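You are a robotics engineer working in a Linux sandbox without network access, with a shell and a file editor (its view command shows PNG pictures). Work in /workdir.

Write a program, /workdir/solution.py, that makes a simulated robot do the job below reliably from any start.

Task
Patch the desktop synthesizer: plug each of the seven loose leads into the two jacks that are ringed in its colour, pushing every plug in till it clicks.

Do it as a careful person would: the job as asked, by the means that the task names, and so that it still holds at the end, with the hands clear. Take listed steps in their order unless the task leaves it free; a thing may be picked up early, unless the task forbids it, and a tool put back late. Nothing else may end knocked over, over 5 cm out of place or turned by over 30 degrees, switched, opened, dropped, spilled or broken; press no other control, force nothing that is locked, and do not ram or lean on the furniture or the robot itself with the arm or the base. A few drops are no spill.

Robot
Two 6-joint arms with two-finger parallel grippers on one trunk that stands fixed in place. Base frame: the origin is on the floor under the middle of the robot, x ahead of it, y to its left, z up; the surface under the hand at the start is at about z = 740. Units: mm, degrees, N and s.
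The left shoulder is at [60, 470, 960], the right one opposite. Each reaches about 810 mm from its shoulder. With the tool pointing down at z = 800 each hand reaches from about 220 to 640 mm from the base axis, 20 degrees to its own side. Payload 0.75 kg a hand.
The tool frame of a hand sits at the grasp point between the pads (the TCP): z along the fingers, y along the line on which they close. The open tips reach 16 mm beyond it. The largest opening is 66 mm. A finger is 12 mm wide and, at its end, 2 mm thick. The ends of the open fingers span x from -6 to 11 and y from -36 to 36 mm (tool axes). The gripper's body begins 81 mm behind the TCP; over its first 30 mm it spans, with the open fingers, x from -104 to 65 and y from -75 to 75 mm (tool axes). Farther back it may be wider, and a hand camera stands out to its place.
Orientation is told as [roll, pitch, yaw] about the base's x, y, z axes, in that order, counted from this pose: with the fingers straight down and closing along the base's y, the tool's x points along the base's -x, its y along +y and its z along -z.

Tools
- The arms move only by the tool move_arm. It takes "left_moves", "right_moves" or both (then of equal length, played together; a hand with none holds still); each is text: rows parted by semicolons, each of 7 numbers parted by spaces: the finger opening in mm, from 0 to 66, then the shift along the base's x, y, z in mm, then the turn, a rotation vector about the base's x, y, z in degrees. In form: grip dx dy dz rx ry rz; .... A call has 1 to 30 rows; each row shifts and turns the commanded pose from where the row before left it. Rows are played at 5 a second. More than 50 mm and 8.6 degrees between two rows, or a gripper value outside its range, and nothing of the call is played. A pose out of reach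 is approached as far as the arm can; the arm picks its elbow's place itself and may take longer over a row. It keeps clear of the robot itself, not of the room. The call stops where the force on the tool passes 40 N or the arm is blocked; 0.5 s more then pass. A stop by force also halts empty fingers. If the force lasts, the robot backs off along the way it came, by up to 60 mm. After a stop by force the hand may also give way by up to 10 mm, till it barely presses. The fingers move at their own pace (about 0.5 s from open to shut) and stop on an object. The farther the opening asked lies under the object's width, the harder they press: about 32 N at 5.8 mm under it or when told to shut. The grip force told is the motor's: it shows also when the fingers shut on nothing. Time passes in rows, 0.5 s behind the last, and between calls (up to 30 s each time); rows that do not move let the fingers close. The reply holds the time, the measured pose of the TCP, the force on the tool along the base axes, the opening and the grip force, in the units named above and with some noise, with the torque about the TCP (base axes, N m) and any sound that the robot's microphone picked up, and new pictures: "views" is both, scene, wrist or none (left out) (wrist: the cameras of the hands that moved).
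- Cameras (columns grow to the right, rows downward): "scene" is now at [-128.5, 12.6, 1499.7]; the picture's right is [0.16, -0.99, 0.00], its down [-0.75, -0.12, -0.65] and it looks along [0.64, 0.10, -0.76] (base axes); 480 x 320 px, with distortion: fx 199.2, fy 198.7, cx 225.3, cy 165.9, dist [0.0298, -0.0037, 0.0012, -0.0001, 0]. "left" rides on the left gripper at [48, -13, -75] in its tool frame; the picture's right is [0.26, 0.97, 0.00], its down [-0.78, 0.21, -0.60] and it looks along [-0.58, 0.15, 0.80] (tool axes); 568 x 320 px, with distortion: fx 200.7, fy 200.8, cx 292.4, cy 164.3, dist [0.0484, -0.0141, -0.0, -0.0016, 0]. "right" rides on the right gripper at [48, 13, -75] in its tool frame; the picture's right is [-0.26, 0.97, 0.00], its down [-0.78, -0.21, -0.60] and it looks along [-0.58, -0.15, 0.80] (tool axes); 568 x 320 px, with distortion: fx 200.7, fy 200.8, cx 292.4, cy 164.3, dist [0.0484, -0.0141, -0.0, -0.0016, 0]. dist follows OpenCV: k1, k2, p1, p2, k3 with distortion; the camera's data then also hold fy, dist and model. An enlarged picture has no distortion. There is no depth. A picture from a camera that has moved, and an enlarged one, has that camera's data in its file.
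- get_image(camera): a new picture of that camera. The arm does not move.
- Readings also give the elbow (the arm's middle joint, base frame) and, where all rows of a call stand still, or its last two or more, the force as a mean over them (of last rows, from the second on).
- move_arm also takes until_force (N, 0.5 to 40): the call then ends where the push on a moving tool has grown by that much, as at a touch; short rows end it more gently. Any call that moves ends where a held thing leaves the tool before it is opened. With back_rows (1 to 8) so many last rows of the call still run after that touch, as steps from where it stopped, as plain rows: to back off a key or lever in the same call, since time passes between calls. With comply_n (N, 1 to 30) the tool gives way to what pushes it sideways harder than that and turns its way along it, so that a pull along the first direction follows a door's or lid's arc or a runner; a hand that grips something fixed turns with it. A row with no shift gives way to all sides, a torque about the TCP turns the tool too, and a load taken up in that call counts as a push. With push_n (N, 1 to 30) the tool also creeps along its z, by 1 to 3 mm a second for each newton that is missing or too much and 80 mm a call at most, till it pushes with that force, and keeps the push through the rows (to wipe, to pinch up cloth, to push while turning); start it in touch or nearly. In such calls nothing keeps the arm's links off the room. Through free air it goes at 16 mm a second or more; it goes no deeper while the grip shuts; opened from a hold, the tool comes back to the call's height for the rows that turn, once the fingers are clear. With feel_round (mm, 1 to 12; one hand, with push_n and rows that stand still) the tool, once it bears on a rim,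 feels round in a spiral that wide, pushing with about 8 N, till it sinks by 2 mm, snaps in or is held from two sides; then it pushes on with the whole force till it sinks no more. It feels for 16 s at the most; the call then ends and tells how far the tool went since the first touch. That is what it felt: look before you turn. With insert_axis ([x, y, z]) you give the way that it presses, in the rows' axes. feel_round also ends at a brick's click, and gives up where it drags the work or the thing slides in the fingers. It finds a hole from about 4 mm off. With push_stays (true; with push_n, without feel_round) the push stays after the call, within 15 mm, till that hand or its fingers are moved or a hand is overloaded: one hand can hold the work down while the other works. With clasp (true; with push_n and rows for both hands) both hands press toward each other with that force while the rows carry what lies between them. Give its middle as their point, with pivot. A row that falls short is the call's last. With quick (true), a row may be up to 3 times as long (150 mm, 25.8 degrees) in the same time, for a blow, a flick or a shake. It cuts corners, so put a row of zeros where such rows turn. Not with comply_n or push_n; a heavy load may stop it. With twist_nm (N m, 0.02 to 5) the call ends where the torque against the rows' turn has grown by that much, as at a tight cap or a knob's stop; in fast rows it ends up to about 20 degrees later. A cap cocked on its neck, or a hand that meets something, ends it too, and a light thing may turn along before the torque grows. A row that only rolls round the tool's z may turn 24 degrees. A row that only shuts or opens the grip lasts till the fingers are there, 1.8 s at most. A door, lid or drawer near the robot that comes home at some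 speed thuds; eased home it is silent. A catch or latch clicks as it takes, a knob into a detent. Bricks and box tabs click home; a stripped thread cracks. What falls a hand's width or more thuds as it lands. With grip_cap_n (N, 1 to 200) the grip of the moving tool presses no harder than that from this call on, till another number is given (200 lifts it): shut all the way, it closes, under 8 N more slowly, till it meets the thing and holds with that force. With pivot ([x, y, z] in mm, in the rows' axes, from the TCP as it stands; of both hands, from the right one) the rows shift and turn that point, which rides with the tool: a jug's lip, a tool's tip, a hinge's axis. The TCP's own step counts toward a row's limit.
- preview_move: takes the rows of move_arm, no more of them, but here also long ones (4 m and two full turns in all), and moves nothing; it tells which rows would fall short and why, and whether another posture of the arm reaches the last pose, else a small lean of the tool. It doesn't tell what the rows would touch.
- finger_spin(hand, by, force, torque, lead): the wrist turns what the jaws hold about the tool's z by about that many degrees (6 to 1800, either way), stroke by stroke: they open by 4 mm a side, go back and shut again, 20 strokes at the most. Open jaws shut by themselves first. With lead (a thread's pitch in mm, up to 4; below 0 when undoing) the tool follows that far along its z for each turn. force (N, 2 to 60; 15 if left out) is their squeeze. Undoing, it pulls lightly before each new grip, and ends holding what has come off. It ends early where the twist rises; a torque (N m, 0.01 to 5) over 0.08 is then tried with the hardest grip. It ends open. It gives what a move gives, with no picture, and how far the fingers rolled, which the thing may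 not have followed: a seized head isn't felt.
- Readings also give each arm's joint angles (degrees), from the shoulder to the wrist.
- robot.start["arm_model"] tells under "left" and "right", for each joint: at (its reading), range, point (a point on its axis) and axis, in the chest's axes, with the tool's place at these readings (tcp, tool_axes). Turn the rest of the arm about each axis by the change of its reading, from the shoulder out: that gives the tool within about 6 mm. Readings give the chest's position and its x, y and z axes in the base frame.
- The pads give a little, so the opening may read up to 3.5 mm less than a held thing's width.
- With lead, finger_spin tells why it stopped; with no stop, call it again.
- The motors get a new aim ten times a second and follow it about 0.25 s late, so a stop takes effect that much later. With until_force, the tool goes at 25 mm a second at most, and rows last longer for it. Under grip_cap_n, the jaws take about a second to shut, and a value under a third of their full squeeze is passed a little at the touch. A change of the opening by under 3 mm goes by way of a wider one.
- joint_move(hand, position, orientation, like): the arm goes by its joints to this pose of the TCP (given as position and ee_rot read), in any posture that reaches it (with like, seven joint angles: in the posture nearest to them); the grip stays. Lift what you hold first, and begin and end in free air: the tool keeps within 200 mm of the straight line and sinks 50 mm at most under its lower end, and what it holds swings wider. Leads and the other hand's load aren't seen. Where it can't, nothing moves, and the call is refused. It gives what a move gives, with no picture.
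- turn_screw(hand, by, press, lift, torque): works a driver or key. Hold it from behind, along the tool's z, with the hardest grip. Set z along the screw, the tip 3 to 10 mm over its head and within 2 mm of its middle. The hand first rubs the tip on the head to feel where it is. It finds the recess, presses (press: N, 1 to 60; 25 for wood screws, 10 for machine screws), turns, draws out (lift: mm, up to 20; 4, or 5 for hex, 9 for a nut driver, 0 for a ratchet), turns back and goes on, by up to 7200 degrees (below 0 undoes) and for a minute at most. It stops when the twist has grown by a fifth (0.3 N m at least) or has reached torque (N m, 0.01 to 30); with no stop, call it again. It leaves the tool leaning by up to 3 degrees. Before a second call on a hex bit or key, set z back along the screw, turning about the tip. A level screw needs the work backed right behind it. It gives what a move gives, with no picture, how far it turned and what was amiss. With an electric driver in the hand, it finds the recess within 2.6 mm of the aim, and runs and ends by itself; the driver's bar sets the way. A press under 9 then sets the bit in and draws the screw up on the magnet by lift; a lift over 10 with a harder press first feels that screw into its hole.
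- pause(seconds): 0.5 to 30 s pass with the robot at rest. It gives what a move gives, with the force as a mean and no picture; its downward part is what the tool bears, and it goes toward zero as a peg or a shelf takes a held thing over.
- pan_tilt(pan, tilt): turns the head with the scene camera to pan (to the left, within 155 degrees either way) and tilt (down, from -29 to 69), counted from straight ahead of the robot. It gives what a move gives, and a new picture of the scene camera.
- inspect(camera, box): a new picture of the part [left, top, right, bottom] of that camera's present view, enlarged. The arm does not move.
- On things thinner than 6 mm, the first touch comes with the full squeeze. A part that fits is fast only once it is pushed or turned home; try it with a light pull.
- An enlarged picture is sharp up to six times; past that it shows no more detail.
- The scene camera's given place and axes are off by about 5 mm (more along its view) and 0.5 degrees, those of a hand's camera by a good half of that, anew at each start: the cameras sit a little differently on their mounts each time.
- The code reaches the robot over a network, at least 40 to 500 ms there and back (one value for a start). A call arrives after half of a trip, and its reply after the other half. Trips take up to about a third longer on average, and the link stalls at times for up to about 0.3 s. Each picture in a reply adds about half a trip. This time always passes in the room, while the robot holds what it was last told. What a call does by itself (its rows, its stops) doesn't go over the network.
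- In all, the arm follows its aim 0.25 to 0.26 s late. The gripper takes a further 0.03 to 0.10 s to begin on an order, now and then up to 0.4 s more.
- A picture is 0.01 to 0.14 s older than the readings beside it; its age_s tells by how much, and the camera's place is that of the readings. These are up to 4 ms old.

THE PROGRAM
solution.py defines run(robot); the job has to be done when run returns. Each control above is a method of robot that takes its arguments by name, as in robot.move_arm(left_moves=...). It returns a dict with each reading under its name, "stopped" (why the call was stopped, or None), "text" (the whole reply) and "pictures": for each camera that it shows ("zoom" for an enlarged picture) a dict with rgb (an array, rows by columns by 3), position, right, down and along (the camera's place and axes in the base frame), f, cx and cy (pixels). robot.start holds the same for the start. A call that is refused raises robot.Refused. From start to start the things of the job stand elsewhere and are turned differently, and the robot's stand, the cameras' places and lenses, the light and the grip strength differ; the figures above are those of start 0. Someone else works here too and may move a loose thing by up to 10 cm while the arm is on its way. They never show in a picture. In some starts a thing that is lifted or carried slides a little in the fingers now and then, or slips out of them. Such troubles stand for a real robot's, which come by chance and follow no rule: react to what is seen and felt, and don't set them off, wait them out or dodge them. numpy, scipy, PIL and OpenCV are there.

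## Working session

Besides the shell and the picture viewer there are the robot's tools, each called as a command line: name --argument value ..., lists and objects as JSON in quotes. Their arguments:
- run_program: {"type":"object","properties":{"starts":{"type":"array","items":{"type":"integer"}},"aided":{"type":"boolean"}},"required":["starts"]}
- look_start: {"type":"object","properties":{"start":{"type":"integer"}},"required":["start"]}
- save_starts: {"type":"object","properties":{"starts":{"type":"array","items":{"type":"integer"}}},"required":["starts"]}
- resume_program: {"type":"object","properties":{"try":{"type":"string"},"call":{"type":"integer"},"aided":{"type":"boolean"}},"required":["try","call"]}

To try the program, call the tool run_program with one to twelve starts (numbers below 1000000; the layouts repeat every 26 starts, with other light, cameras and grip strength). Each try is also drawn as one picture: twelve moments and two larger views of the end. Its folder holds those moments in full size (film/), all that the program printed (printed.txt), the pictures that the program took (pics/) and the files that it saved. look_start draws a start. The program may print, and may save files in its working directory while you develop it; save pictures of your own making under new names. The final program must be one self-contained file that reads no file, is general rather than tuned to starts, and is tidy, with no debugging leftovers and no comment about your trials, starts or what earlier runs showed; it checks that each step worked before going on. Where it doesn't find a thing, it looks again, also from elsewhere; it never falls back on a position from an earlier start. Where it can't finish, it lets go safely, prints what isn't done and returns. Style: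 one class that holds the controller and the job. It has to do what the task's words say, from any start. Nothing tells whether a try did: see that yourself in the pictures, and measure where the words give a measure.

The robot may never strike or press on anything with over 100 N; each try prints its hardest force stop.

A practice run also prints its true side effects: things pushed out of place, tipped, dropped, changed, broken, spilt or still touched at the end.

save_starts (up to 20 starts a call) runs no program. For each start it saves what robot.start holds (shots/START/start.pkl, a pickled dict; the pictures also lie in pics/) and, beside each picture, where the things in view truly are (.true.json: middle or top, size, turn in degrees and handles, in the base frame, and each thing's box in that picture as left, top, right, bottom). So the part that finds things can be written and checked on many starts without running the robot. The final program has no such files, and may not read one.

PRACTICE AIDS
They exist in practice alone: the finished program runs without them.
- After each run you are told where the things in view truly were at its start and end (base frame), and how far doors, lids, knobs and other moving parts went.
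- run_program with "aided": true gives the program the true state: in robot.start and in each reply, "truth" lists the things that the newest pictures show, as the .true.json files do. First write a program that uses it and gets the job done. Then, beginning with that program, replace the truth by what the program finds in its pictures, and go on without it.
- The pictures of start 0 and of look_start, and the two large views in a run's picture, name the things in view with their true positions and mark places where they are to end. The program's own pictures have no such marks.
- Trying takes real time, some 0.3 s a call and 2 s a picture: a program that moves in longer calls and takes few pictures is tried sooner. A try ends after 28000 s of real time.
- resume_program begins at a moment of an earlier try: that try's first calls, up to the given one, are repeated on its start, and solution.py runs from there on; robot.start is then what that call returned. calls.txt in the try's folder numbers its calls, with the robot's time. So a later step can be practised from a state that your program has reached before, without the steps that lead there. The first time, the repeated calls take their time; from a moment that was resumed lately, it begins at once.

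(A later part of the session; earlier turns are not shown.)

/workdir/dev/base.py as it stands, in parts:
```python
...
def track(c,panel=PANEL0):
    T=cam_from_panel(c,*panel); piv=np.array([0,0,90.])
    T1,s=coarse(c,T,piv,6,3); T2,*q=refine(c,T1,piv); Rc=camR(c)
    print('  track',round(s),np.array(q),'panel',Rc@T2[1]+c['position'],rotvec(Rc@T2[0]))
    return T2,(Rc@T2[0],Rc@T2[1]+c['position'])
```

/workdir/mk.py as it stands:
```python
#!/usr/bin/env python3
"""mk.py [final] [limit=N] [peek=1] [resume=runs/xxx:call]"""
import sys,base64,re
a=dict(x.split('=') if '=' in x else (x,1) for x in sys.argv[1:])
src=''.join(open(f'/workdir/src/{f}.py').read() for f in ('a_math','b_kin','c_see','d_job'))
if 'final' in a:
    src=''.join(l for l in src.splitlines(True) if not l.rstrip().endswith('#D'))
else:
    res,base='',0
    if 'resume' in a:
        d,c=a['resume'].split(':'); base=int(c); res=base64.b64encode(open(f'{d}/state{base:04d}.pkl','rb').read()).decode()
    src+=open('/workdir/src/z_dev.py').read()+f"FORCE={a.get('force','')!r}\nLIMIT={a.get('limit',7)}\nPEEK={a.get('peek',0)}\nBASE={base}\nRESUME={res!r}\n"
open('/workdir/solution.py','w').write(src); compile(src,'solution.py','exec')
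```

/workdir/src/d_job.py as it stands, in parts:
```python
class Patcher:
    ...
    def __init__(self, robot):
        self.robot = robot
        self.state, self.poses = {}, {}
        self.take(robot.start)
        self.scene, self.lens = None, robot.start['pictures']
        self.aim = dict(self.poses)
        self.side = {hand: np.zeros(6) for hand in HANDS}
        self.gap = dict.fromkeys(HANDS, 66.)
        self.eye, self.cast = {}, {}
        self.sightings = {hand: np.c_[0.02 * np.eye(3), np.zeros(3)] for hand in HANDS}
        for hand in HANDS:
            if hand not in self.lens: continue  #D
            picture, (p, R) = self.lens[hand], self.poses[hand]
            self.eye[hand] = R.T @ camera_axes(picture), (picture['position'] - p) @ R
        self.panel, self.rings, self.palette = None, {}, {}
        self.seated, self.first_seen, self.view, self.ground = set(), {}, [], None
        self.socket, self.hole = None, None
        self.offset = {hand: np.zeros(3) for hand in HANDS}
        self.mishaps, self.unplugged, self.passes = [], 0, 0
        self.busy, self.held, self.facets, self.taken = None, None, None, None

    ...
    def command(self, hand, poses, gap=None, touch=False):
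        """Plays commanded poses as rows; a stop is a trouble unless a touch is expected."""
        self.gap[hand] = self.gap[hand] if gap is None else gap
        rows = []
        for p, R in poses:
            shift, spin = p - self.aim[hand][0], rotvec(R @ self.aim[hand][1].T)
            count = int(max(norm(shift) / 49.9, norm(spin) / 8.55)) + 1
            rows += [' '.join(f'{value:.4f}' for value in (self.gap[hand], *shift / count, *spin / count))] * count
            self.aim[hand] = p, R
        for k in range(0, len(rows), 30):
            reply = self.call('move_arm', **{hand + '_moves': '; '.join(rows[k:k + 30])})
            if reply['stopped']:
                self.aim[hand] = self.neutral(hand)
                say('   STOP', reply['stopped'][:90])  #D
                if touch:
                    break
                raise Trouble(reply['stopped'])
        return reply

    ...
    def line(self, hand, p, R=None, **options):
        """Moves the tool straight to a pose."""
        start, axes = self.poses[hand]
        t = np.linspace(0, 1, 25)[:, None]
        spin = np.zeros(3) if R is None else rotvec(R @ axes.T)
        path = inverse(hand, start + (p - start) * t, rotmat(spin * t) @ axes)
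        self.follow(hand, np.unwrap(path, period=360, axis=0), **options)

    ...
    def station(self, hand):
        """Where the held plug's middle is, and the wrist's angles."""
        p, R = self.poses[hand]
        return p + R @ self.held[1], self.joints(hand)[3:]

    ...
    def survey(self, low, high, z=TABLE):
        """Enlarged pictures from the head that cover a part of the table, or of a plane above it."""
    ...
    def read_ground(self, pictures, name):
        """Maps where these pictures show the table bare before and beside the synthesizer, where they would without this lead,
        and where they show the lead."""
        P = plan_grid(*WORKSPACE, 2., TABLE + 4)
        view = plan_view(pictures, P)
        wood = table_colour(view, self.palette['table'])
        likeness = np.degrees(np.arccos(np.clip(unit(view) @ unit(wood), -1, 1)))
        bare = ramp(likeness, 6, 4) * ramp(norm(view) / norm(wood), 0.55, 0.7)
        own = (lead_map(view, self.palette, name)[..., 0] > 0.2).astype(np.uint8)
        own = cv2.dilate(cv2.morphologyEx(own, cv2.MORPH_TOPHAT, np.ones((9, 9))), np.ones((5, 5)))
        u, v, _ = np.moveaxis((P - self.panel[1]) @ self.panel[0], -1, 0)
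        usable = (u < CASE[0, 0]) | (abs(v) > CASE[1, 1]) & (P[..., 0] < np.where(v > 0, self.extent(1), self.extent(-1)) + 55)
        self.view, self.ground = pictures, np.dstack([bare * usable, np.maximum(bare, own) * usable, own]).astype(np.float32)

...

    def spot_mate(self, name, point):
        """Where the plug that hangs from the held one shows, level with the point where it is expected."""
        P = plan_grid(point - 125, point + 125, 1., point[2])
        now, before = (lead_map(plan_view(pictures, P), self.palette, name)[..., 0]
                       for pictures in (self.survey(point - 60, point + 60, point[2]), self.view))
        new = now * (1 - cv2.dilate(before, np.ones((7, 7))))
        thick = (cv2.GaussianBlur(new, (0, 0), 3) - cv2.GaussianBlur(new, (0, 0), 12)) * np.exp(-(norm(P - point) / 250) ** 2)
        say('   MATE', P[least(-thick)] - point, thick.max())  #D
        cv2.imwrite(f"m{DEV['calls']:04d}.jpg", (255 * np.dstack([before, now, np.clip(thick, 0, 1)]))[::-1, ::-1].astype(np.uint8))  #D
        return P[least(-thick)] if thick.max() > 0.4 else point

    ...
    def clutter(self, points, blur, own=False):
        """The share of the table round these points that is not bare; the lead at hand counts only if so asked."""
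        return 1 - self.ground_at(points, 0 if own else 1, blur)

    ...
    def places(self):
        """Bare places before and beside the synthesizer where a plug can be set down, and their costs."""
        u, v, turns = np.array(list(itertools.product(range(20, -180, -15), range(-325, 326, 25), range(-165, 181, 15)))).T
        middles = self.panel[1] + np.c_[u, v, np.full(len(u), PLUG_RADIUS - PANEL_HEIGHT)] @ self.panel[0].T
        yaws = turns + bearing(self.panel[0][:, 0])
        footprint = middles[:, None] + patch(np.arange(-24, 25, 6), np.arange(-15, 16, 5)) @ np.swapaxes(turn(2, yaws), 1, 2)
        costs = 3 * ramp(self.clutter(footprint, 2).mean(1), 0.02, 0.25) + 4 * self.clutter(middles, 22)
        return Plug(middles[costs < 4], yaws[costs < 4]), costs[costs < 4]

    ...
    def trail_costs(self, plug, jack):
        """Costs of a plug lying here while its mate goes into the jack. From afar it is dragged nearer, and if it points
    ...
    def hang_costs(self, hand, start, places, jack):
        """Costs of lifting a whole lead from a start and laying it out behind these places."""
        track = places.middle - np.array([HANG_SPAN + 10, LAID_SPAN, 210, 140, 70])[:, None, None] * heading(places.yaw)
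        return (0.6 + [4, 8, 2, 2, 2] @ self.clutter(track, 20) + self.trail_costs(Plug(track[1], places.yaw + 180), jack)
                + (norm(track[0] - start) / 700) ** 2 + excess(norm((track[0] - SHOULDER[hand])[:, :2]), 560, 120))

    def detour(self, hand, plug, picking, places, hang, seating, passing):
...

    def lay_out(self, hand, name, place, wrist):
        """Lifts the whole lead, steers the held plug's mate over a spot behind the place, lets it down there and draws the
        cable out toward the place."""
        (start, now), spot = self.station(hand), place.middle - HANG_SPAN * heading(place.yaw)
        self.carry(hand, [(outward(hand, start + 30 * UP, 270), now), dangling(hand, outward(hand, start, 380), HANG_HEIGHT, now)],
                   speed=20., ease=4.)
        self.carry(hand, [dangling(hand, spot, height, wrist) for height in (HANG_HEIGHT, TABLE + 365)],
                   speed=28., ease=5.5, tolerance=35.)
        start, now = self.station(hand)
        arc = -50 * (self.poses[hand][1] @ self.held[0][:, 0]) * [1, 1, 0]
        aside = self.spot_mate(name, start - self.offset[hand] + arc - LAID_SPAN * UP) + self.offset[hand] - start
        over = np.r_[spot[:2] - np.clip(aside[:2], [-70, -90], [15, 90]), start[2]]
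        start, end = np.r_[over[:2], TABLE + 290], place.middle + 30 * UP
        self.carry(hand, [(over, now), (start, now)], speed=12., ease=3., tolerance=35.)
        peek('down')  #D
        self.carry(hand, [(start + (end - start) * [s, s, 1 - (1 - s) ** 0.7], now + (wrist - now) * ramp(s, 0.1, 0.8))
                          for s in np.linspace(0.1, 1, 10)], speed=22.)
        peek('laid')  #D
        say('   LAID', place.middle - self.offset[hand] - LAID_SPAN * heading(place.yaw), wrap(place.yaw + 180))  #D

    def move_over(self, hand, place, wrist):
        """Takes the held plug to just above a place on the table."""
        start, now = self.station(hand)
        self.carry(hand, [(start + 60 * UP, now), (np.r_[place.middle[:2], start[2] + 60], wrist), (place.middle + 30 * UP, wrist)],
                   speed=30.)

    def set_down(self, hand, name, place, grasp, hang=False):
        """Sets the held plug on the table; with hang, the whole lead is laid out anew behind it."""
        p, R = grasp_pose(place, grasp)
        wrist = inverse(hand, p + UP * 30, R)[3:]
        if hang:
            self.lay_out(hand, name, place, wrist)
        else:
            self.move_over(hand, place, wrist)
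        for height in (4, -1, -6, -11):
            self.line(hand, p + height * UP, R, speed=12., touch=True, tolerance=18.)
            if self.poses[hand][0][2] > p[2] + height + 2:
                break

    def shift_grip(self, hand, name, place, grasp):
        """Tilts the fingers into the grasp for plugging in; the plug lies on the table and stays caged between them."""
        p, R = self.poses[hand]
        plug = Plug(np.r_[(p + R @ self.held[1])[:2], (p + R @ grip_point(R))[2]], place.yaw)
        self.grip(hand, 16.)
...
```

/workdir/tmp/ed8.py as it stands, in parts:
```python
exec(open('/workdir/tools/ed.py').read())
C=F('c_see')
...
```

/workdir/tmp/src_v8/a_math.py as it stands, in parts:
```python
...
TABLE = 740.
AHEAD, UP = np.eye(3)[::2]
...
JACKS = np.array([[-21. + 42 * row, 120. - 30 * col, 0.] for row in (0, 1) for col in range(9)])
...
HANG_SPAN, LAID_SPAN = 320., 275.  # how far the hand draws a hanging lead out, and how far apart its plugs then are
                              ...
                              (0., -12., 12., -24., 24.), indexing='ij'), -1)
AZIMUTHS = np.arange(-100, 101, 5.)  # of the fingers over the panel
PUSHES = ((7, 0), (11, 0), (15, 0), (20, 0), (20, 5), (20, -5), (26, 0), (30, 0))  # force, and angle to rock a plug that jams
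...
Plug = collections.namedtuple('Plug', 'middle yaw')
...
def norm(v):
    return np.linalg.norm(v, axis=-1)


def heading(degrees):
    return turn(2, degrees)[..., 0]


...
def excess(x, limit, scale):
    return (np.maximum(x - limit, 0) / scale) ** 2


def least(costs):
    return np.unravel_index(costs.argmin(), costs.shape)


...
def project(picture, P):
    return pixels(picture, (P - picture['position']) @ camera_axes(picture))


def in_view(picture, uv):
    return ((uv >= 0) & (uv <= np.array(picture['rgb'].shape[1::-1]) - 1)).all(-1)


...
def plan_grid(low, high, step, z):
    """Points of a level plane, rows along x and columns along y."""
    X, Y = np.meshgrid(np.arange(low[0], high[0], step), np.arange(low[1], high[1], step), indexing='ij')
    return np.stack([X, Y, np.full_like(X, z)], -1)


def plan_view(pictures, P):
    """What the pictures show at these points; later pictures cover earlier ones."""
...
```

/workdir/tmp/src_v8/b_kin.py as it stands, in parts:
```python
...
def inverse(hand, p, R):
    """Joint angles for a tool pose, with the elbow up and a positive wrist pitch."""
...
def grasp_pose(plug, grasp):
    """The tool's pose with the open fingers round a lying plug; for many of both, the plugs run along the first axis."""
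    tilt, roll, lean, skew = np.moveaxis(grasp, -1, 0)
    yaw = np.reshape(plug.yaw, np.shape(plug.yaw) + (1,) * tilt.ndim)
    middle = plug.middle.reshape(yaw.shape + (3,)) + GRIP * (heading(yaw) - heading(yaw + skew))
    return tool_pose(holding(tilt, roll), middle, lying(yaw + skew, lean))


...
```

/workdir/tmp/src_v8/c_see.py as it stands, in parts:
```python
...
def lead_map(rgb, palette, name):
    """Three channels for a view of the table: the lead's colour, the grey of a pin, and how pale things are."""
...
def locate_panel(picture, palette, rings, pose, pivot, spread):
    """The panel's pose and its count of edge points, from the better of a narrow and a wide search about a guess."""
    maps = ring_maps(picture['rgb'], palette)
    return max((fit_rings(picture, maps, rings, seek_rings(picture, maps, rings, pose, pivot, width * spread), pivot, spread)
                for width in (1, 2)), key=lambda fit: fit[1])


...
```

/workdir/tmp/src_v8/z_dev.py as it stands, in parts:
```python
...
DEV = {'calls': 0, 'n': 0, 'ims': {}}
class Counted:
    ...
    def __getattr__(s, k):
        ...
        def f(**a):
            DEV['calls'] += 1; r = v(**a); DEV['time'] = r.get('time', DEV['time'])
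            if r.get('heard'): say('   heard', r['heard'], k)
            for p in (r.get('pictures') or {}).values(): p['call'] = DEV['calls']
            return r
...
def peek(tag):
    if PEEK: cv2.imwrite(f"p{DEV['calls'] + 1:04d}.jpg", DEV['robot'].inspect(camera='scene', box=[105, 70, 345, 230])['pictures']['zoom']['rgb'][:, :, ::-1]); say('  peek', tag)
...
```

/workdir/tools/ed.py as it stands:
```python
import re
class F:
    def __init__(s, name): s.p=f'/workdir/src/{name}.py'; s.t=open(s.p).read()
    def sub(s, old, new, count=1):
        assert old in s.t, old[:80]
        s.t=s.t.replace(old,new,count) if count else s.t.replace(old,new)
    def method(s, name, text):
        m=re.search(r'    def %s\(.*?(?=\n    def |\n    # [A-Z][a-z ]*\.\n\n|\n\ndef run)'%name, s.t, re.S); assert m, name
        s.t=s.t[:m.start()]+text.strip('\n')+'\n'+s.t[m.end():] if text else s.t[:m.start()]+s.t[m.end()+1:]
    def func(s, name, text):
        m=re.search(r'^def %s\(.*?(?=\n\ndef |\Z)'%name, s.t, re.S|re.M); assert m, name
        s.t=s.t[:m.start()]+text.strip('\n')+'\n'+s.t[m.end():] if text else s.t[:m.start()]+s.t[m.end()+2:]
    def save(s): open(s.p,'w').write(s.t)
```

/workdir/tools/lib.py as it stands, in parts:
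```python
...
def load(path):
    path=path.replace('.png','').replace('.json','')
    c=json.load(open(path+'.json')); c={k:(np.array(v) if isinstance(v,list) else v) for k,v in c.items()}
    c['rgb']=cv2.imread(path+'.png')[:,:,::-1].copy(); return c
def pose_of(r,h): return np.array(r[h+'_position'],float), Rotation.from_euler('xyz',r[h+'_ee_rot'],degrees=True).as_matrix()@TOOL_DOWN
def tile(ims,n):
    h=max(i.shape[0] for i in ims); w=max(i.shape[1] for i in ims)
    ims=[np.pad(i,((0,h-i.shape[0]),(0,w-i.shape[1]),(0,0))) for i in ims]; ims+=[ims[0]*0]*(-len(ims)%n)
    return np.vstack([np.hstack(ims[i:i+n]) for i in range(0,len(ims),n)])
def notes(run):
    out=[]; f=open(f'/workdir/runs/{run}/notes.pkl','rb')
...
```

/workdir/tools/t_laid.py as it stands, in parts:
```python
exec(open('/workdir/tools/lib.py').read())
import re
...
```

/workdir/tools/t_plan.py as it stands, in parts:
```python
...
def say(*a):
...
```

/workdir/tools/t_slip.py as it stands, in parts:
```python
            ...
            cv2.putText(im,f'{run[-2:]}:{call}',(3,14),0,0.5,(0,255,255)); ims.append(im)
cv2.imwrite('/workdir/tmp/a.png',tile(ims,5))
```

```bash
cd /workdir && cat > tmp/ed9.py <<'EOF'
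exec(open('/workdir/tools/ed.py').read())
D=F('d_job')
D.sub("self.seated, self.first_seen, self.view, self.ground = set(), {}, [], None","self.seated, self.first_seen = set(), {}\n        self.view, self.ground, self.edge = [], None, None")
D.sub('''        self.view, self.ground = pictures, np.dstack(''','''        self.edge = P[np.argmax(bare[:, abs(P[0, :, 1] - self.panel[1][1]) < 300].mean(1) > 0.5), 0, 0]
        self.view, self.ground = pictures, np.dstack(''')
D.sub('''        and where they show the lead."""''','''        and where they show the lead; and finds the table's near edge."""''')
D.method('spot_mate','''    def newly_shown(self, name, pictures, P):
        """Where these pictures show the lead's colour in a level plane, and those before this step did not."""
        now, before = (lead_map(plan_view(view, P), self.palette, name)[..., 0] for view in (pictures, self.view))
        return now * (1 - cv2.dilate(before, np.ones((7, 7))))

    def spot_mate(self, name, point):
        """Where the plug that hangs from the held one shows, level with the point where it is expected."""
        P = plan_grid(point - 125, point + 125, 1., point[2])
        new = self.newly_shown(name, self.survey(point - 60, point + 60, point[2]), P)
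        thick = (cv2.GaussianBlur(new, (0, 0), 3) - cv2.GaussianBlur(new, (0, 0), 12)) * np.exp(-(norm(P - point) / 250) ** 2)
        say('   MATE', P[least(-thick)] - point, thick.max())  #D
        return P[least(-thick)] if thick.max() > 0.4 else point

    def overhangs(self, name, ends):
        """Whether the lead, laid out between these ends, reaches the table's edge, over which it would slide when let go."""
        low, high = (self.edge - 25, min(ends[:, 1]) - 20), (self.edge + 60, max(ends[:, 1]) + 20)
        P = plan_grid(low, high, 1., TABLE + 4)
        new = cv2.erode(self.newly_shown(name, pictures := self.survey(low, high), P), np.ones((2, 2)))
        say('   EDGE', self.edge, new[P[..., 0] < self.edge + 14].sum(), new.sum())  #D
        cv2.imwrite(f"m{DEV['calls']:04d}.jpg", np.vstack([plan_view(pictures, P), 255 * np.dstack([new] * 3)])[::-1, ::-1, ::-1].astype(np.uint8))  #D
        return new[P[..., 0] < self.edge + 14].sum() > 15
''')
D.sub("range(-325, 326, 25), range(-165, 181, 15)))).T","range(-325, 326, 25), TURNS))).T")
D.sub('''        return (0.6 + [4, 8, 2, 2, 2] @ self.clutter(track, 20) + self.trail_costs(Plug(track[1], places.yaw + 180), jack)
''','''        return (0.6 + [4, 8, 2, 2, 2] @ self.clutter(track, 20) + self.trail_costs(Plug(track[1], places.yaw + 180), jack)
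                + excess(self.edge + 70, track[1, :, 0], 22)
''')
D.sub('''    def lay_out(self, hand, name, place, wrist):''','''    def lay_out(self, hand, name, spot, place, wrist):''')
D.sub('''        (start, now), spot = self.station(hand), place.middle - HANG_SPAN * heading(place.yaw)
''','''        start, now = self.station(hand)
''')
D.method('set_down','''    def set_down(self, hand, name, place, grasp, hang=False):
        """Sets the held plug on the table. With hang, the whole lead is laid out anew behind it, and again farther in
        for as long as it reaches the table's edge."""
        p, R = grasp_pose(place, grasp)
        wrist, spot = inverse(hand, p + UP * 30, R)[3:], place.middle - HANG_SPAN * heading(place.yaw)
        for inward in (0, 25, 50):
            if hang:
                self.lay_out(hand, name, spot + inward * AHEAD, place, wrist)
            else:
                self.move_over(hand, place, wrist)
            for height in (4, -1, -6, -11):
                self.line(hand, p + height * UP, R, speed=12., touch=True, tolerance=18.)
                if self.poses[hand][0][2] > p[2] + height + 2:
                    break
            if not (hang and self.overhangs(name, np.array([spot, place.middle]))):
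                break
''')
D.sub("        peek('down')  #D\n","")
D.sub("        peek('laid')  #D\n","")
D.save()
A=F('a_math')
A.sub("AZIMUTHS =","TURNS = (*range(-165, 181, 15), -97, -83, 83, 97)  # of a plug that is set down, from the synthesizer's x\nAZIMUTHS =")
A.save()
Z=F('z_dev')
Z.sub("            for p in (r.get('pictures')","""            for t in r.get('truth') or []:
                m = t.get('middle')
                if m is not None and 'plug' in str(t.get('name')) and 788 < m[2] < 797.5:
                    key = next((q for q in DEV.setdefault('z', {}) if q[0] == t['name'] and abs(q[1] - m[0]) + abs(q[2] - m[1]) < 22), (t['name'], round(m[0]), round(m[1])))
                    if abs(DEV['z'].get(key, 0) - m[2]) > 0.3: DEV['z'][key] = m[2]; say('   TRUE', k, key, m[2])
            for p in (r.get('pictures')""")
Z.save()
EOF
python3 tmp/ed9.py && ./mk.py limit=4 && python3 - <<'EOF'
import json,glob
f=sorted(glob.glob('/workdir/shots/*/pics/*scene.true.json'))[0]; t=json.load(open(f)); print(type(t)); t=t if isinstance(t,list) else list(t.values())[0]; print([x for x in t if 'plug' in str(x)][:1])
EOF
OMP_NUM_THREADS=1 python3 tools/t_plan.py 16 2>&1 | sed 's/\.\([], ]\)/\1/g; s/  */ /g' | grep -v "^[a-z]* [0-9]$" | cut -c1-150
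```

```text
<class 'dict'>
===== 16 [500 -28] ['blue', 'orange', 'purple', 'yellow', 'white', 'red', 'green']
 PLAN 2.1 left (421,140)@100 [ 35 180 -12 -24] jack 14 | pick 1.4 trail 0.3 seat [0.3 0.5]
 PLAN 5.8 left (397,111)@126 [ 0 180 0 0] jack 3 via (403,75)@44 [ 0 180 0 0] | pick 2.2 travel 0.2 lay 0.0 turn 0.0 bare 0.1 move 1.7 pass 2.6 seat 1
 PLAN 3.0 left (579,380)@-10 [ 25 180 -12 0] jack 12 via (353,-99)@-98 [ 25 180 0 0] HANG | pick 0.4 travel 0.0 lay 0.0 turn 0.0 bare 0.2 move 1.4 pas
 PLAN 3.2 left (394,173)@82 [ 35 180 0 0] jack 15 | pick 0.9 trail 0.0 seat [2.4 2.3]
 PLAN 3.7 left (399,192)@10 [ 40 180 0 0] jack 6 via (367,-125)@-92 [ 40 180 0 0] HANG | pick 0.0 travel 0.8 lay 0.0 turn 0.0 bare 0.1 move 1.8 pass 2
 PLAN 1.0 right (394,105)@113 [ 35 180 0 -24] jack 16 | pick 0.7 trail 0.0 seat [0.2 0.3]
 PLAN 0.7 left (579,260)@0 [ 40 180 0 12] jack 10 | pick 0.2 trail 0.3 seat [0.3 0.4]
 PLAN 5.8 left (576,220)@0 [ 25 180 0 0] jack None via (404,125)@82 [ 25 180 0 0] | pick 0.3 travel 0.3 lay 0.0 turn inf bare 0.1 move 2.0 pass 2.6 se
 PLAN 1.1 right (404,125)@82 [ 40 180 0 0] jack 13 | pick 0.1 trail 0.0 seat [1 1.5]
 PLAN 3.1 right (478,-316)@-180 [-15 0 0 0] jack None via (384,-75)@104 [-15 0 0 0] HANG | pick 0.0 travel 0.3 lay 0.0 turn 0.3 bare 0.0 move 0.7 pass
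 PLAN 0.3 right (384,-75)@104 [ 40 180 0 0] jack 17 | pick 0.0 trail 0.0 seat [0.2 0.3]
 PLAN 1.6 right (448,-342)@-76 [ 40 180 0 12] jack 8 | pick 0.6 trail 0.0 seat [1 1.1]
 PLAN 5.3 right (392,-445)@160 [ 0 180 -12 0] jack 0 via (422,-351)@-84 [ 0 180 0 0] HANG | pick 0.2 travel 0.2 lay 0.0 turn 0.0 bare 0.1 move 3.4 pas
 PLAN 5.2 left (395,-77)@96 [-25 0 0 0] jack None via (390,175)@96 [-25 0 0 0] | pick 0.0 travel 0.1 lay 0.0 turn 2.3 bare 0.1 move 1.9 pass 2.5 seat 
 PLAN 1.7 left (390,175)@96 [ 40 180 0 -12] jack 11 | pick 0.7 trail 0.0 seat [1 1.4]
 PLAN 3.1 right (395,-236)@-176 [ 15 180 0 12] jack 5 via (367,-150)@118 [ 15 180 0 0] | pick 0.2 travel 0.1 lay 0.0 turn 0.0 bare 0.1 move 0.6 pass 3
 PLAN 2.3 right (406,-255)@-110 [ 35 180 0 24] jack 1 | pick 1.0 trail 0.0 seat [1.1 1.3]Traceback (most recent call last):
  File "<stdin>", line 2, in <module>
TypeError: 'float' object is not iterable
```

```bash
cd /workdir && python3 - <<'EOF'
import json,glob
f=sorted(glob.glob('/workdir/shots/*/pics/*scene.true.json'))[0]; t=json.load(open(f)); print(t.keys())
for v in t.values():
    if isinstance(v,list): print([x for x in v if 'plug' in str(x)][:1])
EOF
grep -l "truth" exp/*.py | tail -2; grep -h "truth" $(grep -l "truth" exp/*.py | tail -1) | cut -c1-200 | head -3
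```

```text
dict_keys(['time_s', 'things'])
[{'name': 'red jack plug', 'centre': [489.0, -483.0, 745.0], 'size': [10.0, 12.0, 47.0], 'yaw': -162.0, 'tilt': 90, 'foot_top_z': [740.0, 751.0], 'box': [354, 179, 362, 189]}]
exp/e29.py
exp/e30.py
        tiles, truth = [], []
            truth.extend(reply.get('truth', []))
        pickle.dump({'scene': dict(self.scene), 'tiles': tiles, 'truth': truth, 'start': {k: ({c: dict(p) for c, p in v.items()} if k == 'pictures' else v) for k, v in self.robot.start.items()}}, open
```

```bash
cd /workdir && python3 - <<'EOF'
exec(open('/workdir/tools/ed.py').read())
Z=F('z_dev')
Z.sub("m = t.get('middle')","m = t.get('centre')")
Z.sub("if abs(DEV['z'].get(key, 0) - m[2]) > 0.3: DEV['z'][key] = m[2]; say('   TRUE', k, key, m[2])","if DEV['z'].get(key) != (m[2], t.get('foot_top_z')): DEV['z'][key] = m[2], t.get('foot_top_z'); say('   TRUE', k, key, m, t.get('foot_top_z'), t.get('tilt'))")
Z.save()
EOF
./mk.py limit=4
```

```text
(no output)
```

run_program --starts '[151,148,149,150]' --aided true

```text
start 151: the program ran to its end; ended at 553 s after 370 calls; force stops 0; side effects: none; picture: runs/038_start151/film.png
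truly, at the start (base frame, mm): red bay lead middle [484.0, -495.0, 744.0]; red jack plug middle [394.0, -488.0, 745.0], turned 126.0 degrees; red jack plug middle [406.0, -450.0, 745.0], turned 139.0 degrees; yellow bay lead middle [444.0, 185.0, 749.0]; yellow jack plug middle [526.0, 224.0, 745.0], turned -24.0 degrees; yellow jack plug middle [534.0, 185.0, 745.0], turned -20.0 degrees; green bay lead middle [425.0, -297.0, 750.0]; green jack plug middle [336.0, -310.0, 745.0], turned 142.0 degrees; green jack plug middle [340.0, -270.0, 745.0], turned 144.0 degrees; blue bay lead middle [333.0, -48.0, 744.0]; blue jack plug middle [321.0, 41.0, 745.0], turned 47.0 degrees; blue jack plug middle [360.0, 38.0, 745.0], turned 61.0 degrees; purple bay lead middle [363.0, 205.0, 743.0]; purple jack plug middle [451.0, 221.0, 745.0], turned -25.0 degrees; purple jack plug middle [450.0, 193.0, 745.0], turned -7.0 degrees; orange bay lead middle [454.0, 270.0, 744.0]
truly, at the end (base frame, mm): red bay lead middle [484.0, -495.0, 744.0]; red jack plug middle [394.0, -488.0, 745.0], turned 126.0 degrees; red jack plug middle [406.0, -450.0, 745.0], turned 139.0 degrees; yellow bay lead middle [460.0, -15.0, 811.0]; yellow jack plug middle [458.0, 27.0, 792.0], turned -17.0 degrees; yellow jack plug middle [464.0, -63.0, 792.0], turned -73.0 degrees; green bay lead middle [425.0, -297.0, 750.0]; green jack plug middle [336.0, -310.0, 745.0], turned 142.0 degrees; green jack plug middle [340.0, -270.0, 745.0], turned 144.0 degrees; blue bay lead middle [462.0, -64.0, 802.0]; blue jack plug middle [465.0, -93.0, 792.0], turned 19.0 degrees; blue jack plug middle [420.0, -36.0, 792.0], turned 52.0 degrees; purple bay lead middle [436.0, -130.0, 825.0]; purple jack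 plug middle [468.0, -153.0, 792.0], turned 40.0 degrees; purple jack plug middle [425.0, -125.0, 792.0], turned -64.0 degrees; orange bay lead middle [449.0, -68.0, 806.0]
All seven leads are plugged in.
 370 == end t=551.2 real=1413 seated=[3, 6, 10, 12, 13, 14, 15, 16]

start 148: the program ran to its end; ended at 546 s after 429 calls; force stops 0; side effects: none; picture: runs/038_start148/film.png
truly, at the start (base frame, mm): red bay lead middle [477.0, -457.0, 744.0]; red jack plug middle [398.0, -408.0, 745.0], turned 120.0 degrees; red jack plug middle [432.0, -381.0, 745.0], turned 125.0 degrees; yellow bay lead middle [449.0, 324.0, 750.0]; yellow jack plug middle [536.0, 345.0, 745.0], turned -32.0 degrees; yellow jack plug middle [536.0, 305.0, 745.0], turned -31.0 degrees; green bay lead middle [514.0, -278.0, 751.0]; green jack plug middle [434.0, -243.0, 745.0], turned 118.0 degrees; green jack plug middle [456.0, -209.0, 745.0], turned 142.0 degrees; blue bay lead middle [324.0, -100.0, 744.0]; blue jack plug middle [314.0, -11.0, 745.0], turned 46.0 degrees; blue jack plug middle [353.0, -15.0, 745.0], turned 59.0 degrees; purple bay lead middle [432.0, 224.0, 743.0]; purple jack plug middle [513.0, 261.0, 745.0], turned -10.0 degrees; purple jack plug middle [522.0, 222.0, 745.0], turned 1.0 degrees; orange bay lead middle [336.0, 439.0, 751.0]
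truly, at the end (base frame, mm): red bay lead middle [477.0, -457.0, 744.0]; red jack plug middle [398.0, -408.0, 745.0], turned 120.0 degrees; red jack plug middle [432.0, -381.0, 745.0], turned 125.0 degrees; yellow bay lead middle [463.0, 52.0, 811.0]; yellow jack plug middle [462.0, 90.0, 792.0], turned -73.0 degrees; yellow jack plug middle [469.0, 1.0, 792.0], turned -112.0 degrees; green bay lead middle [514.0, -278.0, 751.0]; green jack plug middle [434.0, -243.0, 745.0], turned 118.0 degrees; green jack plug middle [456.0, -209.0, 745.0], turned 142.0 degrees; blue bay lead middle [434.0, -3.0, 806.0]; blue jack plug middle [424.0, 27.0, 792.0], turned -128.0 degrees; blue jack plug middle [471.0, -30.0, 791.0], turned 76.0 degrees; purple bay lead middle [457.0, -76.0, 804.0]; purple jack plug middle [431.0, -62.0, 792.0], turned -76.0 degrees; purple jack plug middle [474.0, -90.0, 792.0], turned -66.0 degrees; orange bay lead middle [445.0, 9.0, 813.0]
orange lead: the fingers do not hold the plug
purple lead: the fingers do not hold the plug
All seven leads are plugged in.
 429 == end t=545.2 real=1553 seated=[3, 6, 10, 12, 13, 14, 15, 16]

start 149: the program ran to its end; ended at 477 s after 377 calls; force stops 0; side effects: none; picture: runs/038_start149/film.png
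truly, at the start (base frame, mm): red bay lead middle [402.0, -575.0, 744.0]; red jack plug middle [324.0, -620.0, 745.0], turned 160.0 degrees; red jack plug middle [312.0, -581.0, 745.0], turned 173.0 degrees; yellow bay lead middle [349.0, 127.0, 743.0]; yellow jack plug middle [433.0, 160.0, 745.0], turned -10.0 degrees; yellow jack plug middle [439.0, 120.0, 745.0], turned -6.0 degrees; green bay lead middle [458.0, -333.0, 750.0]; green jack plug middle [370.0, -348.0, 745.0], turned 151.0 degrees; green jack plug middle [373.0, -309.0, 745.0], turned 155.0 degrees; blue bay lead middle [243.0, -109.0, 744.0]; blue jack plug middle [250.0, -19.0, 745.0], turned 74.0 degrees; purple bay lead middle [233.0, 140.0, 743.0]; purple jack plug middle [321.0, 123.0, 745.0], turned -46.0 degrees; purple jack plug middle [305.0, 86.0, 745.0], turned -34.0 degrees; orange bay lead middle [318.0, 258.0, 751.0]; orange jack plug middle [402.0, 288.0, 745.0], turned -19.0 degrees
truly, at the end (base frame, mm): red bay lead middle [395.0, -558.0, 744.0]; red jack plug middle [324.0, -620.0, 745.0], turned 174.0 degrees; red jack plug middle [313.0, -577.0, 745.0], turned -161.0 degrees; yellow bay lead middle [346.0, -60.0, 811.0]; yellow jack plug middle [372.0, -20.0, 792.0], turned -78.0 degrees; yellow jack plug middle [366.0, -110.0, 792.0], turned -139.0 degrees; green bay lead middle [458.0, -333.0, 750.0]; green jack plug middle [370.0, -348.0, 745.0], turned 151.0 degrees; green jack plug middle [373.0, -309.0, 745.0], turned 155.0 degrees; blue bay lead middle [349.0, -130.0, 810.0]; purple bay lead middle [356.0, -207.0, 808.0]; purple jack plug middle [321.0, -167.0, 792.0], turned 72.0 degrees; purple jack plug middle [361.0, -200.0, 792.0], turned 77.0 degrees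; orange bay lead middle [352.0, -124.0, 812.0]; orange jack plug middle [368.0, -80.0, 792.0], turned -91.0 degrees; orange jack plug middle [363.0, -170.0, 794.0], turned 158.0 degrees
All seven leads are plugged in.
 377 == end t=476.7 real=1514 seated=[3, 6, 10, 12, 13, 14, 15, 16]

start 150: the program ran to its end; ended at 598 s after 411 calls; force stops 1, the hardest at 40 N; side effects: none; picture: runs/038_start150/film.png
truly, at the start (base frame, mm): red bay lead middle [483.0, -522.0, 744.0]; red jack plug middle [409.0, -574.0, 745.0], turned 165.0 degrees; red jack plug middle [394.0, -537.0, 745.0], turned 179.0 degrees; yellow bay lead middle [449.0, 162.0, 750.0]; yellow jack plug middle [520.0, 217.0, 745.0], turned -7.0 degrees; yellow jack plug middle [536.0, 181.0, 745.0], turned -6.0 degrees; green bay lead middle [425.0, -302.0, 750.0]; green jack plug middle [352.0, -353.0, 745.0], turned 170.0 degrees; green jack plug middle [337.0, -316.0, 745.0], turned 172.0 degrees; blue bay lead middle [333.0, -150.0, 744.0]; blue jack plug middle [313.0, -63.0, 745.0], turned 52.0 degrees; blue jack plug middle [353.0, -63.0, 745.0], turned 66.0 degrees; purple bay lead middle [271.0, 65.0, 734.0]; purple jack plug middle [357.0, 72.0, 745.0], turned 2.0 degrees; purple jack plug middle [353.0, 32.0, 745.0], turned -8.0 degrees; orange bay lead middle [284.0, 284.0, 748.0]
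truly, at the end (base frame, mm): red bay lead middle [483.0, -522.0, 744.0]; red jack plug middle [409.0, -574.0, 745.0], turned 165.0 degrees; red jack plug middle [394.0, -537.0, 745.0], turned 179.0 degrees; yellow bay lead middle [467.0, -65.0, 813.0]; yellow jack plug middle [479.0, -112.0, 792.0], turned -78.0 degrees; green bay lead middle [425.0, -302.0, 750.0]; green jack plug middle [352.0, -353.0, 745.0], turned 170.0 degrees; green jack plug middle [337.0, -316.0, 745.0], turned 136.0 degrees; blue bay lead middle [445.0, -127.0, 804.0]; blue jack plug middle [479.0, -142.0, 792.0], turned 16.0 degrees; blue jack plug middle [437.0, -81.0, 792.0], turned -131.0 degrees; purple bay lead middle [439.0, -192.0, 807.0]; purple jack plug middle [436.0, -171.0, 792.0], turned 149.0 degrees; purple jack plug middle [478.0, -202.0, 792.0], turned 72.0 degrees; orange bay lead middle [480.0, -107.0, 815.0]; orange jack plug middle [478.0, -172.0, 792.0], turned 113.0 degrees
yellow lead: stopped in row 10 (left hand): the held thing left the tool; the commanded pose is now the measur
All seven leads are plugged in.
 411 == end t=595.5 real=1520 seated=[3, 6, 10, 12, 13, 14, 15, 16]
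```

```bash
cd /workdir; for s in 149 151 148 150; do echo "-- $s"; grep "TRUE\|heard snap" runs/038_start$s/out.txt | grep -v "79[67]\.0\]" | sed 's/ jack plug//; s/\.0//g; s/  */ /g; s/ move_arm//; s/ inspect//; s/ TRUE//' | cut -c1-80 | awk '/heard/{printf "\n[%s snap]", $1; next} {printf " | %s", $0}' | sed "s/[(]'//g; s/', [-0-9]*, [-0-9]*)//g" | cut -c1-330; echo; done; grep -h "EDGE" runs/038_*/out.txt | tr -s ' ' | tr '\n' ';'
```

```text
-- 149
 |  69 blue [364, -141, 793] [769, 817] 5
[70 snap] |  70 blue [364, -141, 792] [768, 816] 5 |  73 blue [365, -140, 792] [768, 815] 1 |  107 blue [327, -78, 794] [770, 818] 4
[108 snap] |  108 blue [327, -78, 792] [768, 815] 3 |  110 blue [326, -79, 792] [768, 816] 3 |  111 blue [326, -78, 792] [768, 815] 1
[138 snap] |  144 orange [368, -80, 792] [768, 815] 1
[175 snap]
[242 snap] |  242 purple [361, -200, 792] [768, 815] 1 |  243 purple [361, -200, 791] [768, 815] 0 |  245 purple [361, -200, 792] [768, 815] 0
[280 snap] |  280 purple [321, -168, 792] [768, 815] 2
[310 snap] |  310 yellow [371, -19, 792] [768, 816] 4 |  311 yellow [371, -19, 792] [768, 815] 3
[369 snap] |  369 yellow [366, -111, 792] [768, 816] 4 |  372 yellow [366, -110, 792] [768, 815] 1

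-- 151

[52 snap] |  52 blue [465, -94, 793] [769, 816] 2 |  53 blue [465, -93, 792] [768, 815] 2
[82 snap] |  82 blue [420, -36, 792] [768, 815] 2
[127 snap]
[178 snap]
[209 snap] |  209 yellow [458, 28, 792] [768, 816] 3 |  212 yellow [458, 27, 792] [768, 815] 1
[267 snap] |  267 yellow [464, -63, 792] [768, 815] 1 |  268 yellow [464, -63, 791] [768, 815] 1 |  269 yellow [464, -63, 792] [768, 815] 1
[311 snap] |  311 purple [425, -124, 792] [768, 815] 3 |  360 purple [468, -152, 795] [772, 819] 2
[361 snap] |  361 purple [468, -153, 792] [768, 815] 1

-- 148

[60 snap] |  60 blue [471, -30, 791] [768, 815] 0 |  80 blue [471, -30, 792] [768, 815] 0 |  81 blue [471, -30, 791] [768, 815] 0
[100 snap] |  100 blue [424, 28, 792] [768, 815] 1 |  101 blue [424, 28, 791] [768, 815] 1 |  103 blue [425, 28, 792] [768, 815] 0
[166 snap]
[226 snap]
[274 snap] |  274 purple [431, -62, 791] [768, 815] 0 |  333 purple [476, -90, 794] [770, 817] 3 |  334 purple [476, -90, 793] [769, 817] 3
[335 snap] |  335 purple [475, -90, 792] [768, 815] 3 |  338 purple [431, -62, 792] [768, 815] 0 |  362 purple [474, -90, 792] [768, 816] 2
[368 snap] |  368 yellow [462, 90, 791] [768, 815] 0 |  370 yellow [462, 90, 792] [768, 815] 1
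[418 snap] |  418 yellow [469, 0, 792] [768, 815] 1 |  419 yellow [469, 0, 791] [768, 815] 1 |  420 yellow [469, 1, 792] [768, 815] 1

-- 150

[47 snap] |  47 blue [479, -142, 792] [768, 815] 1 |  48 blue [479, -142, 791] [768, 815] 1 |  50 blue [479, -142, 792] [768, 815] 0 |  70 blue [479, -142, 791] [768, 815] 0
[88 snap] |  88 blue [438, -81, 792] [768, 816] 3 |  89 blue [438, -81, 792] [768, 815] 3
[157 snap]
[198 snap]
[247 snap] |  247 purple [477, -201, 792] [768, 815] 2 |  249 blue [479, -142, 792] [768, 815] 0 |  279 blue [479, -142, 791] [768, 815] 0 |  279 purple [437, -172, 795] [772, 819] 2
[280 snap] |  280 purple [437, -172, 792] [768, 815] 2 |  283 blue [479, -142, 792] [768, 815] 0 |  333 blue [479, -142, 791] [768, 815] 0
[334 snap] |  334 yellow [480, -21, 793] [769, 817] 3 |  335 yellow [480, -21, 792] [768, 816] 3 |  337 yellow [480, -21, 792] [768, 815] 1 |  337 blue [479, -142, 792] [768, 815] 0 |  387 blue [479, -142, 791] [768, 815] 0 |  390 blue [479, -142, 792] [768, 815] 0 |  399 yellow [481, -112, 795] [771, 820] 6
[400 snap] |  400 yellow [480, -112, 792] [768, 816] 4 |  400 blue [479, -142, 791] [768, 815] 0 |  402 blue [479, -142, 792] [768, 815] 0 |  403 yellow [479, -112, 792] [768, 815] 1

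 43 EDGE 272.0 4.16 272.86; 131 EDGE 272.0 21.82 762.38; 140 EDGE 272.0 30.93 761.73; 149 EDGE 272.0 59.99 523.49; 257 EDGE 272.0 0.0 571.76; 51 EDGE 226.0 0.0 320.97; 204 EDGE 226.0 0.0 141.23; 120 EDGE 264.0 0.45 748.39; 229 EDGE 264.0 0.0 376.87; 35 EDGE 282.0 0.0 165.84; 109 EDGE 282.0 0.01 174.7; 294 EDGE 282.0 0.0 240.41;
```

```bash
cd /workdir && grep -h "heard" runs/037_*/out.txt runs/038_*/out.txt | awk '{$1=""; print}' | sort | uniq -c; awk '$1>=166 && $1<=182' runs/038_start149/out.txt | cut -c1-140; grep -c orange runs/038_start149/pics/*.true.json 2>/dev/null | head -3; ls runs/038_start149 | grep -v "jpg\|state"
```

```text
      6  heard pop move_arm
    148  heard snap move_arm
      1  heard thud, thud move_arm
 166    panel left [ 4.   3.  -7.4] [ 1.7  1.1 -1.2] count 378
 166    tip [-67.1  25.8  47.3] slant 1.45
 166    azimuth -25.0 oblique 36.4 glide [-0.8  0.4  1. ]
 167     miss [0.7 0.6 0.3] [-73.7  55.7  49.2  38.   49.5 -62.9] [-4.6, 16.2, 2.2]
 168     miss [-0.4  0.7  1.1] [-72.5  61.9  41.2  36.9  50.3 -60.3] [-5.9, 18.0, 2.4]
 169     miss [-0.3  0.7  0.5] [-72.2  63.6  39.   36.4  50.5 -59.6] [-5.6, 17.2, 2.3]
 170    panel left [-1.3 -0.9 -0.5] [ 1.6  1.2 -1.4] count 305
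 170    tip [-6.7  5.3  9.7] slant 0.53
 170    held [-0.3  0.   0.8] pitch -5.85 count 36 needed 44 angle 49.5 slip 0.21 
 171     miss [-0.2  0.6 -0.2] [-72.   64.9  37.2  35.8  50.6 -59.3] [-6.4, 17.9, 2.0]
 172     miss [-0.8  0.1 -2.1] [-71.8  66.7  34.3  34.9  51.7 -57.9] [-6.8, 18.8, 2.5]
 173     miss [-1.3 -0.7  1.6] [-71.8  67.9  32.   34.9  52.3 -57.7] [-3.4, 8.0, 2.9]
 174    push 7 0 [-0.1  0.  -8.3] [-2.2, 8.2, 8.1]
 175    heard snap move_arm
 175    push 11 0 [ -1.   -0.1 -13.8] [3.4, -7.7, 13.2]
 176    push 17 0 [ -1.2  -0.2 -13.8] [6.5, -15.9, 15.7]
 179     miss [ 3.5 -2.9  9.6] [-72.7  45.9  45.9  36.7  50.6 -57.8] [0.5, -0.7, -5.2]
 180 == purple t=230.4 real=710 seated=[3, 12, 14, 15]
calls.txt
film
film.png
notes.pkl
out.txt
pics
printed.txt
solution.py
```

```bash
cd /workdir && cat > tools/t_high.py <<'EOF'
exec(open('/workdir/tools/lib.py').read())
run,jack,first=sys.argv[1],int(sys.argv[2]),int(sys.argv[3]); ims=[]
for kind,call,k in notes(run):
    if kind=='panel' and call>first:
        pic=k['picture']; pivot=k['panel'][1]+JACKS[k['jack']]@k['panel'][0].T
        pose,c=locate_panel(pic,k['palette'],k['rings'],k['panel'],pivot,np.repeat(k['spread'],3))
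        P=pose[1]+JACKS[jack]@pose[0].T; uv=project(pic,P+8*pose[0][:,2])
        if not in_view(pic,uv): continue
        s=int(20*pic['f']/norm(P-pic['position']))
        im=cv2.resize(cv2.getRectSubPix(pic['rgb'][:,:,::-1].copy(),(2*s,2*s),tuple(uv)),(180,180),interpolation=cv2.INTER_CUBIC)[::-1,::-1].copy()
        cv2.putText(im,str(call),(3,14),0,0.5,(0,255,255)); ims.append(im)
cv2.imwrite('/workdir/tmp/a.png',tile(ims[:16],8))
EOF
python3 tools/t_high.py 038_start149 15 176; grep "PLAN\|==" runs/038_start149/out.txt | awk '$1>176' | cut -c1-130
```

```text
 180 == purple t=230.4 real=710 seated=[3, 12, 14, 15]
 184  PLAN 17.79 right (312,105)@-10 [ 0.  0. 12. 12.] jack None via (256,-277)@117 [ 0.  0. 12.  0.] HANG | pick 4.7 travel 0.6 l
 207 == purple t=275.5 real=839 seated=[3, 12, 14, 15]
 221  PLAN 3.32 right (255,-278)@120 [ 40. 180.   0.   0.] jack 16 | pick 0.2 trail 2.9 seat [0.2 0.5]
 247 == purple t=317.0 real=960 seated=[3, 12, 14, 15, 16]
 250  PLAN 5.48 right (392,-423)@-90 [ 25. 180.  12.  12.] jack 6 via (340,-381)@-48 [ 25. 180.   0.   0.]  | pick 1.6 travel 0.0 
 285 == yellow t=367.6 real=1140 seated=[3, 6, 12, 14, 15, 16]
 289  PLAN 0.38 left (440,149)@3 [ 40. 180.   0.   0.] jack 10 | pick 0.1 trail 0.1 seat [0.2 0.3]
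 315 == yellow t=406.0 real=1314 seated=[3, 6, 10, 12, 14, 15, 16]
 328  PLAN 3.74 left (448,104)@30 [ 15. 180. -12.   0.] jack None via (368,143)@42 [ 15. 180.   0.   0.]  | pick 0.2 travel 0.0 la
 344 == yellow t=433.9 real=1427 seated=[3, 6, 10, 12, 14, 15, 16]
 347  PLAN 1.13 right (365,149)@60 [ 40. 180.   0. -12.] jack 13 | pick 0.2 trail 0.0 seat [0.9 1.3]
 374 == pass t=476.7 real=1511 seated=[3, 6, 10, 12, 13, 14, 15, 16]
 377 == end t=476.7 real=1514 seated=[3, 6, 10, 12, 13, 14, 15, 16]
```

View /workdir/tmp/a.png

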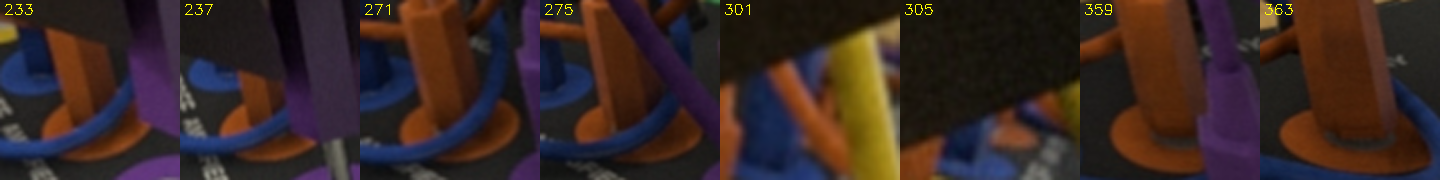

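```bash
cd /workdir && python3 - <<'EOF'
import json,glob,pickle
for f in sorted(glob.glob('/workdir/shots/*/pics/*.true.json'))[:3]:
    t=json.load(open(f))['things']; print(f[-30:],len(t),[x['name'] for x in t][:40])
EOF
grep -h "orange" runs/038_*/out.txt | grep TRUE | cut -c1-120 | head; cat runs/038_start149/printed.txt | head -5; sed -n 1,40p exp/e34.py
```

```text
hots/0/pics/000_left.true.json 16 ['red jack plug', 'red jack plug', 'yellow bay lead', 'yellow jack plug', 'yellow jack plug', 'green bay lead', 'green jack plug', 'green jack plug', 'blue bay lead', 'blue jack plug', 'blue jack plug', 'purple bay lead', 'purple jack plug', 'purple jack plug', 'orange bay lead', 'orange jack plug']
ots/0/pics/000_right.true.json 16 ['red jack plug', 'red jack plug', 'yellow bay lead', 'yellow jack plug', 'yellow jack plug', 'green bay lead', 'green jack plug', 'green jack plug', 'blue bay lead', 'blue jack plug', 'blue jack plug', 'purple bay lead', 'purple jack plug', 'purple jack plug', 'orange bay lead', 'orange jack plug']
ots/0/pics/000_scene.true.json 16 ['red jack plug', 'red jack plug', 'yellow bay lead', 'yellow jack plug', 'yellow jack plug', 'green bay lead', 'green jack plug', 'green jack plug', 'blue bay lead', 'blue jack plug', 'blue jack plug', 'purple bay lead', 'purple jack plug', 'purple jack plug', 'orange bay lead', 'orange jack plug']
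 144    TRUE inspect ('orange jack plug', 368, -80) [368.0, -80.0, 792.0] [768.0, 815.0] 1
All seven leads are plugged in.
 377 == end t=476.7 real=1514 seated=[3, 6, 10, 12, 13, 14, 15, 16]

class Exp(Patcher):
    def shot(self, tag):
        pics = self.survey(np.array([380., -620.]), np.array([690., -250.]))
        cv2.imwrite(f'b{DEV["calls"]:04d}_{tag}.jpg', plan_view(pics, plan_grid((350, -700), (860, -200), 1., TABLE + 3))[::-1, ::-1, ::-1].astype(np.uint8))
    def carry(self, hand, stations, **o):
        if o.get('ease') == 4.:
            knots = np.array([np.r_[s] for s in [self.station(hand), *stations]])
            Patcher.carry(self, hand, stations[:1], **o); peek('lift')
            for t in (0.15, 0.3, 0.5, 0.7, 1):
                k = knots[1] + t * (knots[2] - knots[1])
                Patcher.carry(self, hand, [(k[:3], k[3:])], **o)
                cv2.imwrite(f"q{DEV['calls'] + 1:04d}.jpg", self.robot.inspect(camera='scene', box=[260, 80, 380, 180])['pictures']['zoom']['rgb'][:, :, ::-1])
        else:
            Patcher.carry(self, hand, stations, **o)
    def run(self):
        y = self.robot.start['left_position'][1]
        v = min(range(4), key=lambda k: abs(y - (49.0, 69.1, 48.2, 42.8)[k]))
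        self.prepare()
        self.names = self.order()
        self.shot('start')
        for name in ('white', 'red')[::1 if v < 2 else -1]:
            keep(self, name)
            plugs = self.find_lead(name, False)
            want = sorted(plugs, key=lambda p: p.middle[1])[-1 if v % 2 == 0 else 0]
            plan = min([p for p in self.plans(name, plugs) if p.hang and p.plug is want], key=lambda plan: plan.cost)
            show(plan)
            hand = plan.hand
            place = Plug(plan.place.middle + self.offset[hand], plan.place.yaw)
            try:
                self.pick(hand, name, plan.plug, plan.grasp)
                self.set_down(hand, name, place, plan.laying, True)
                self.withdraw()
            except Trouble as t:
                print(name, t); self.recover(name)
            self.shot(name)
        draw_plan(self.track_panel(), *self.front_zone())

def run(robot):
    robot = Counted(robot)
```

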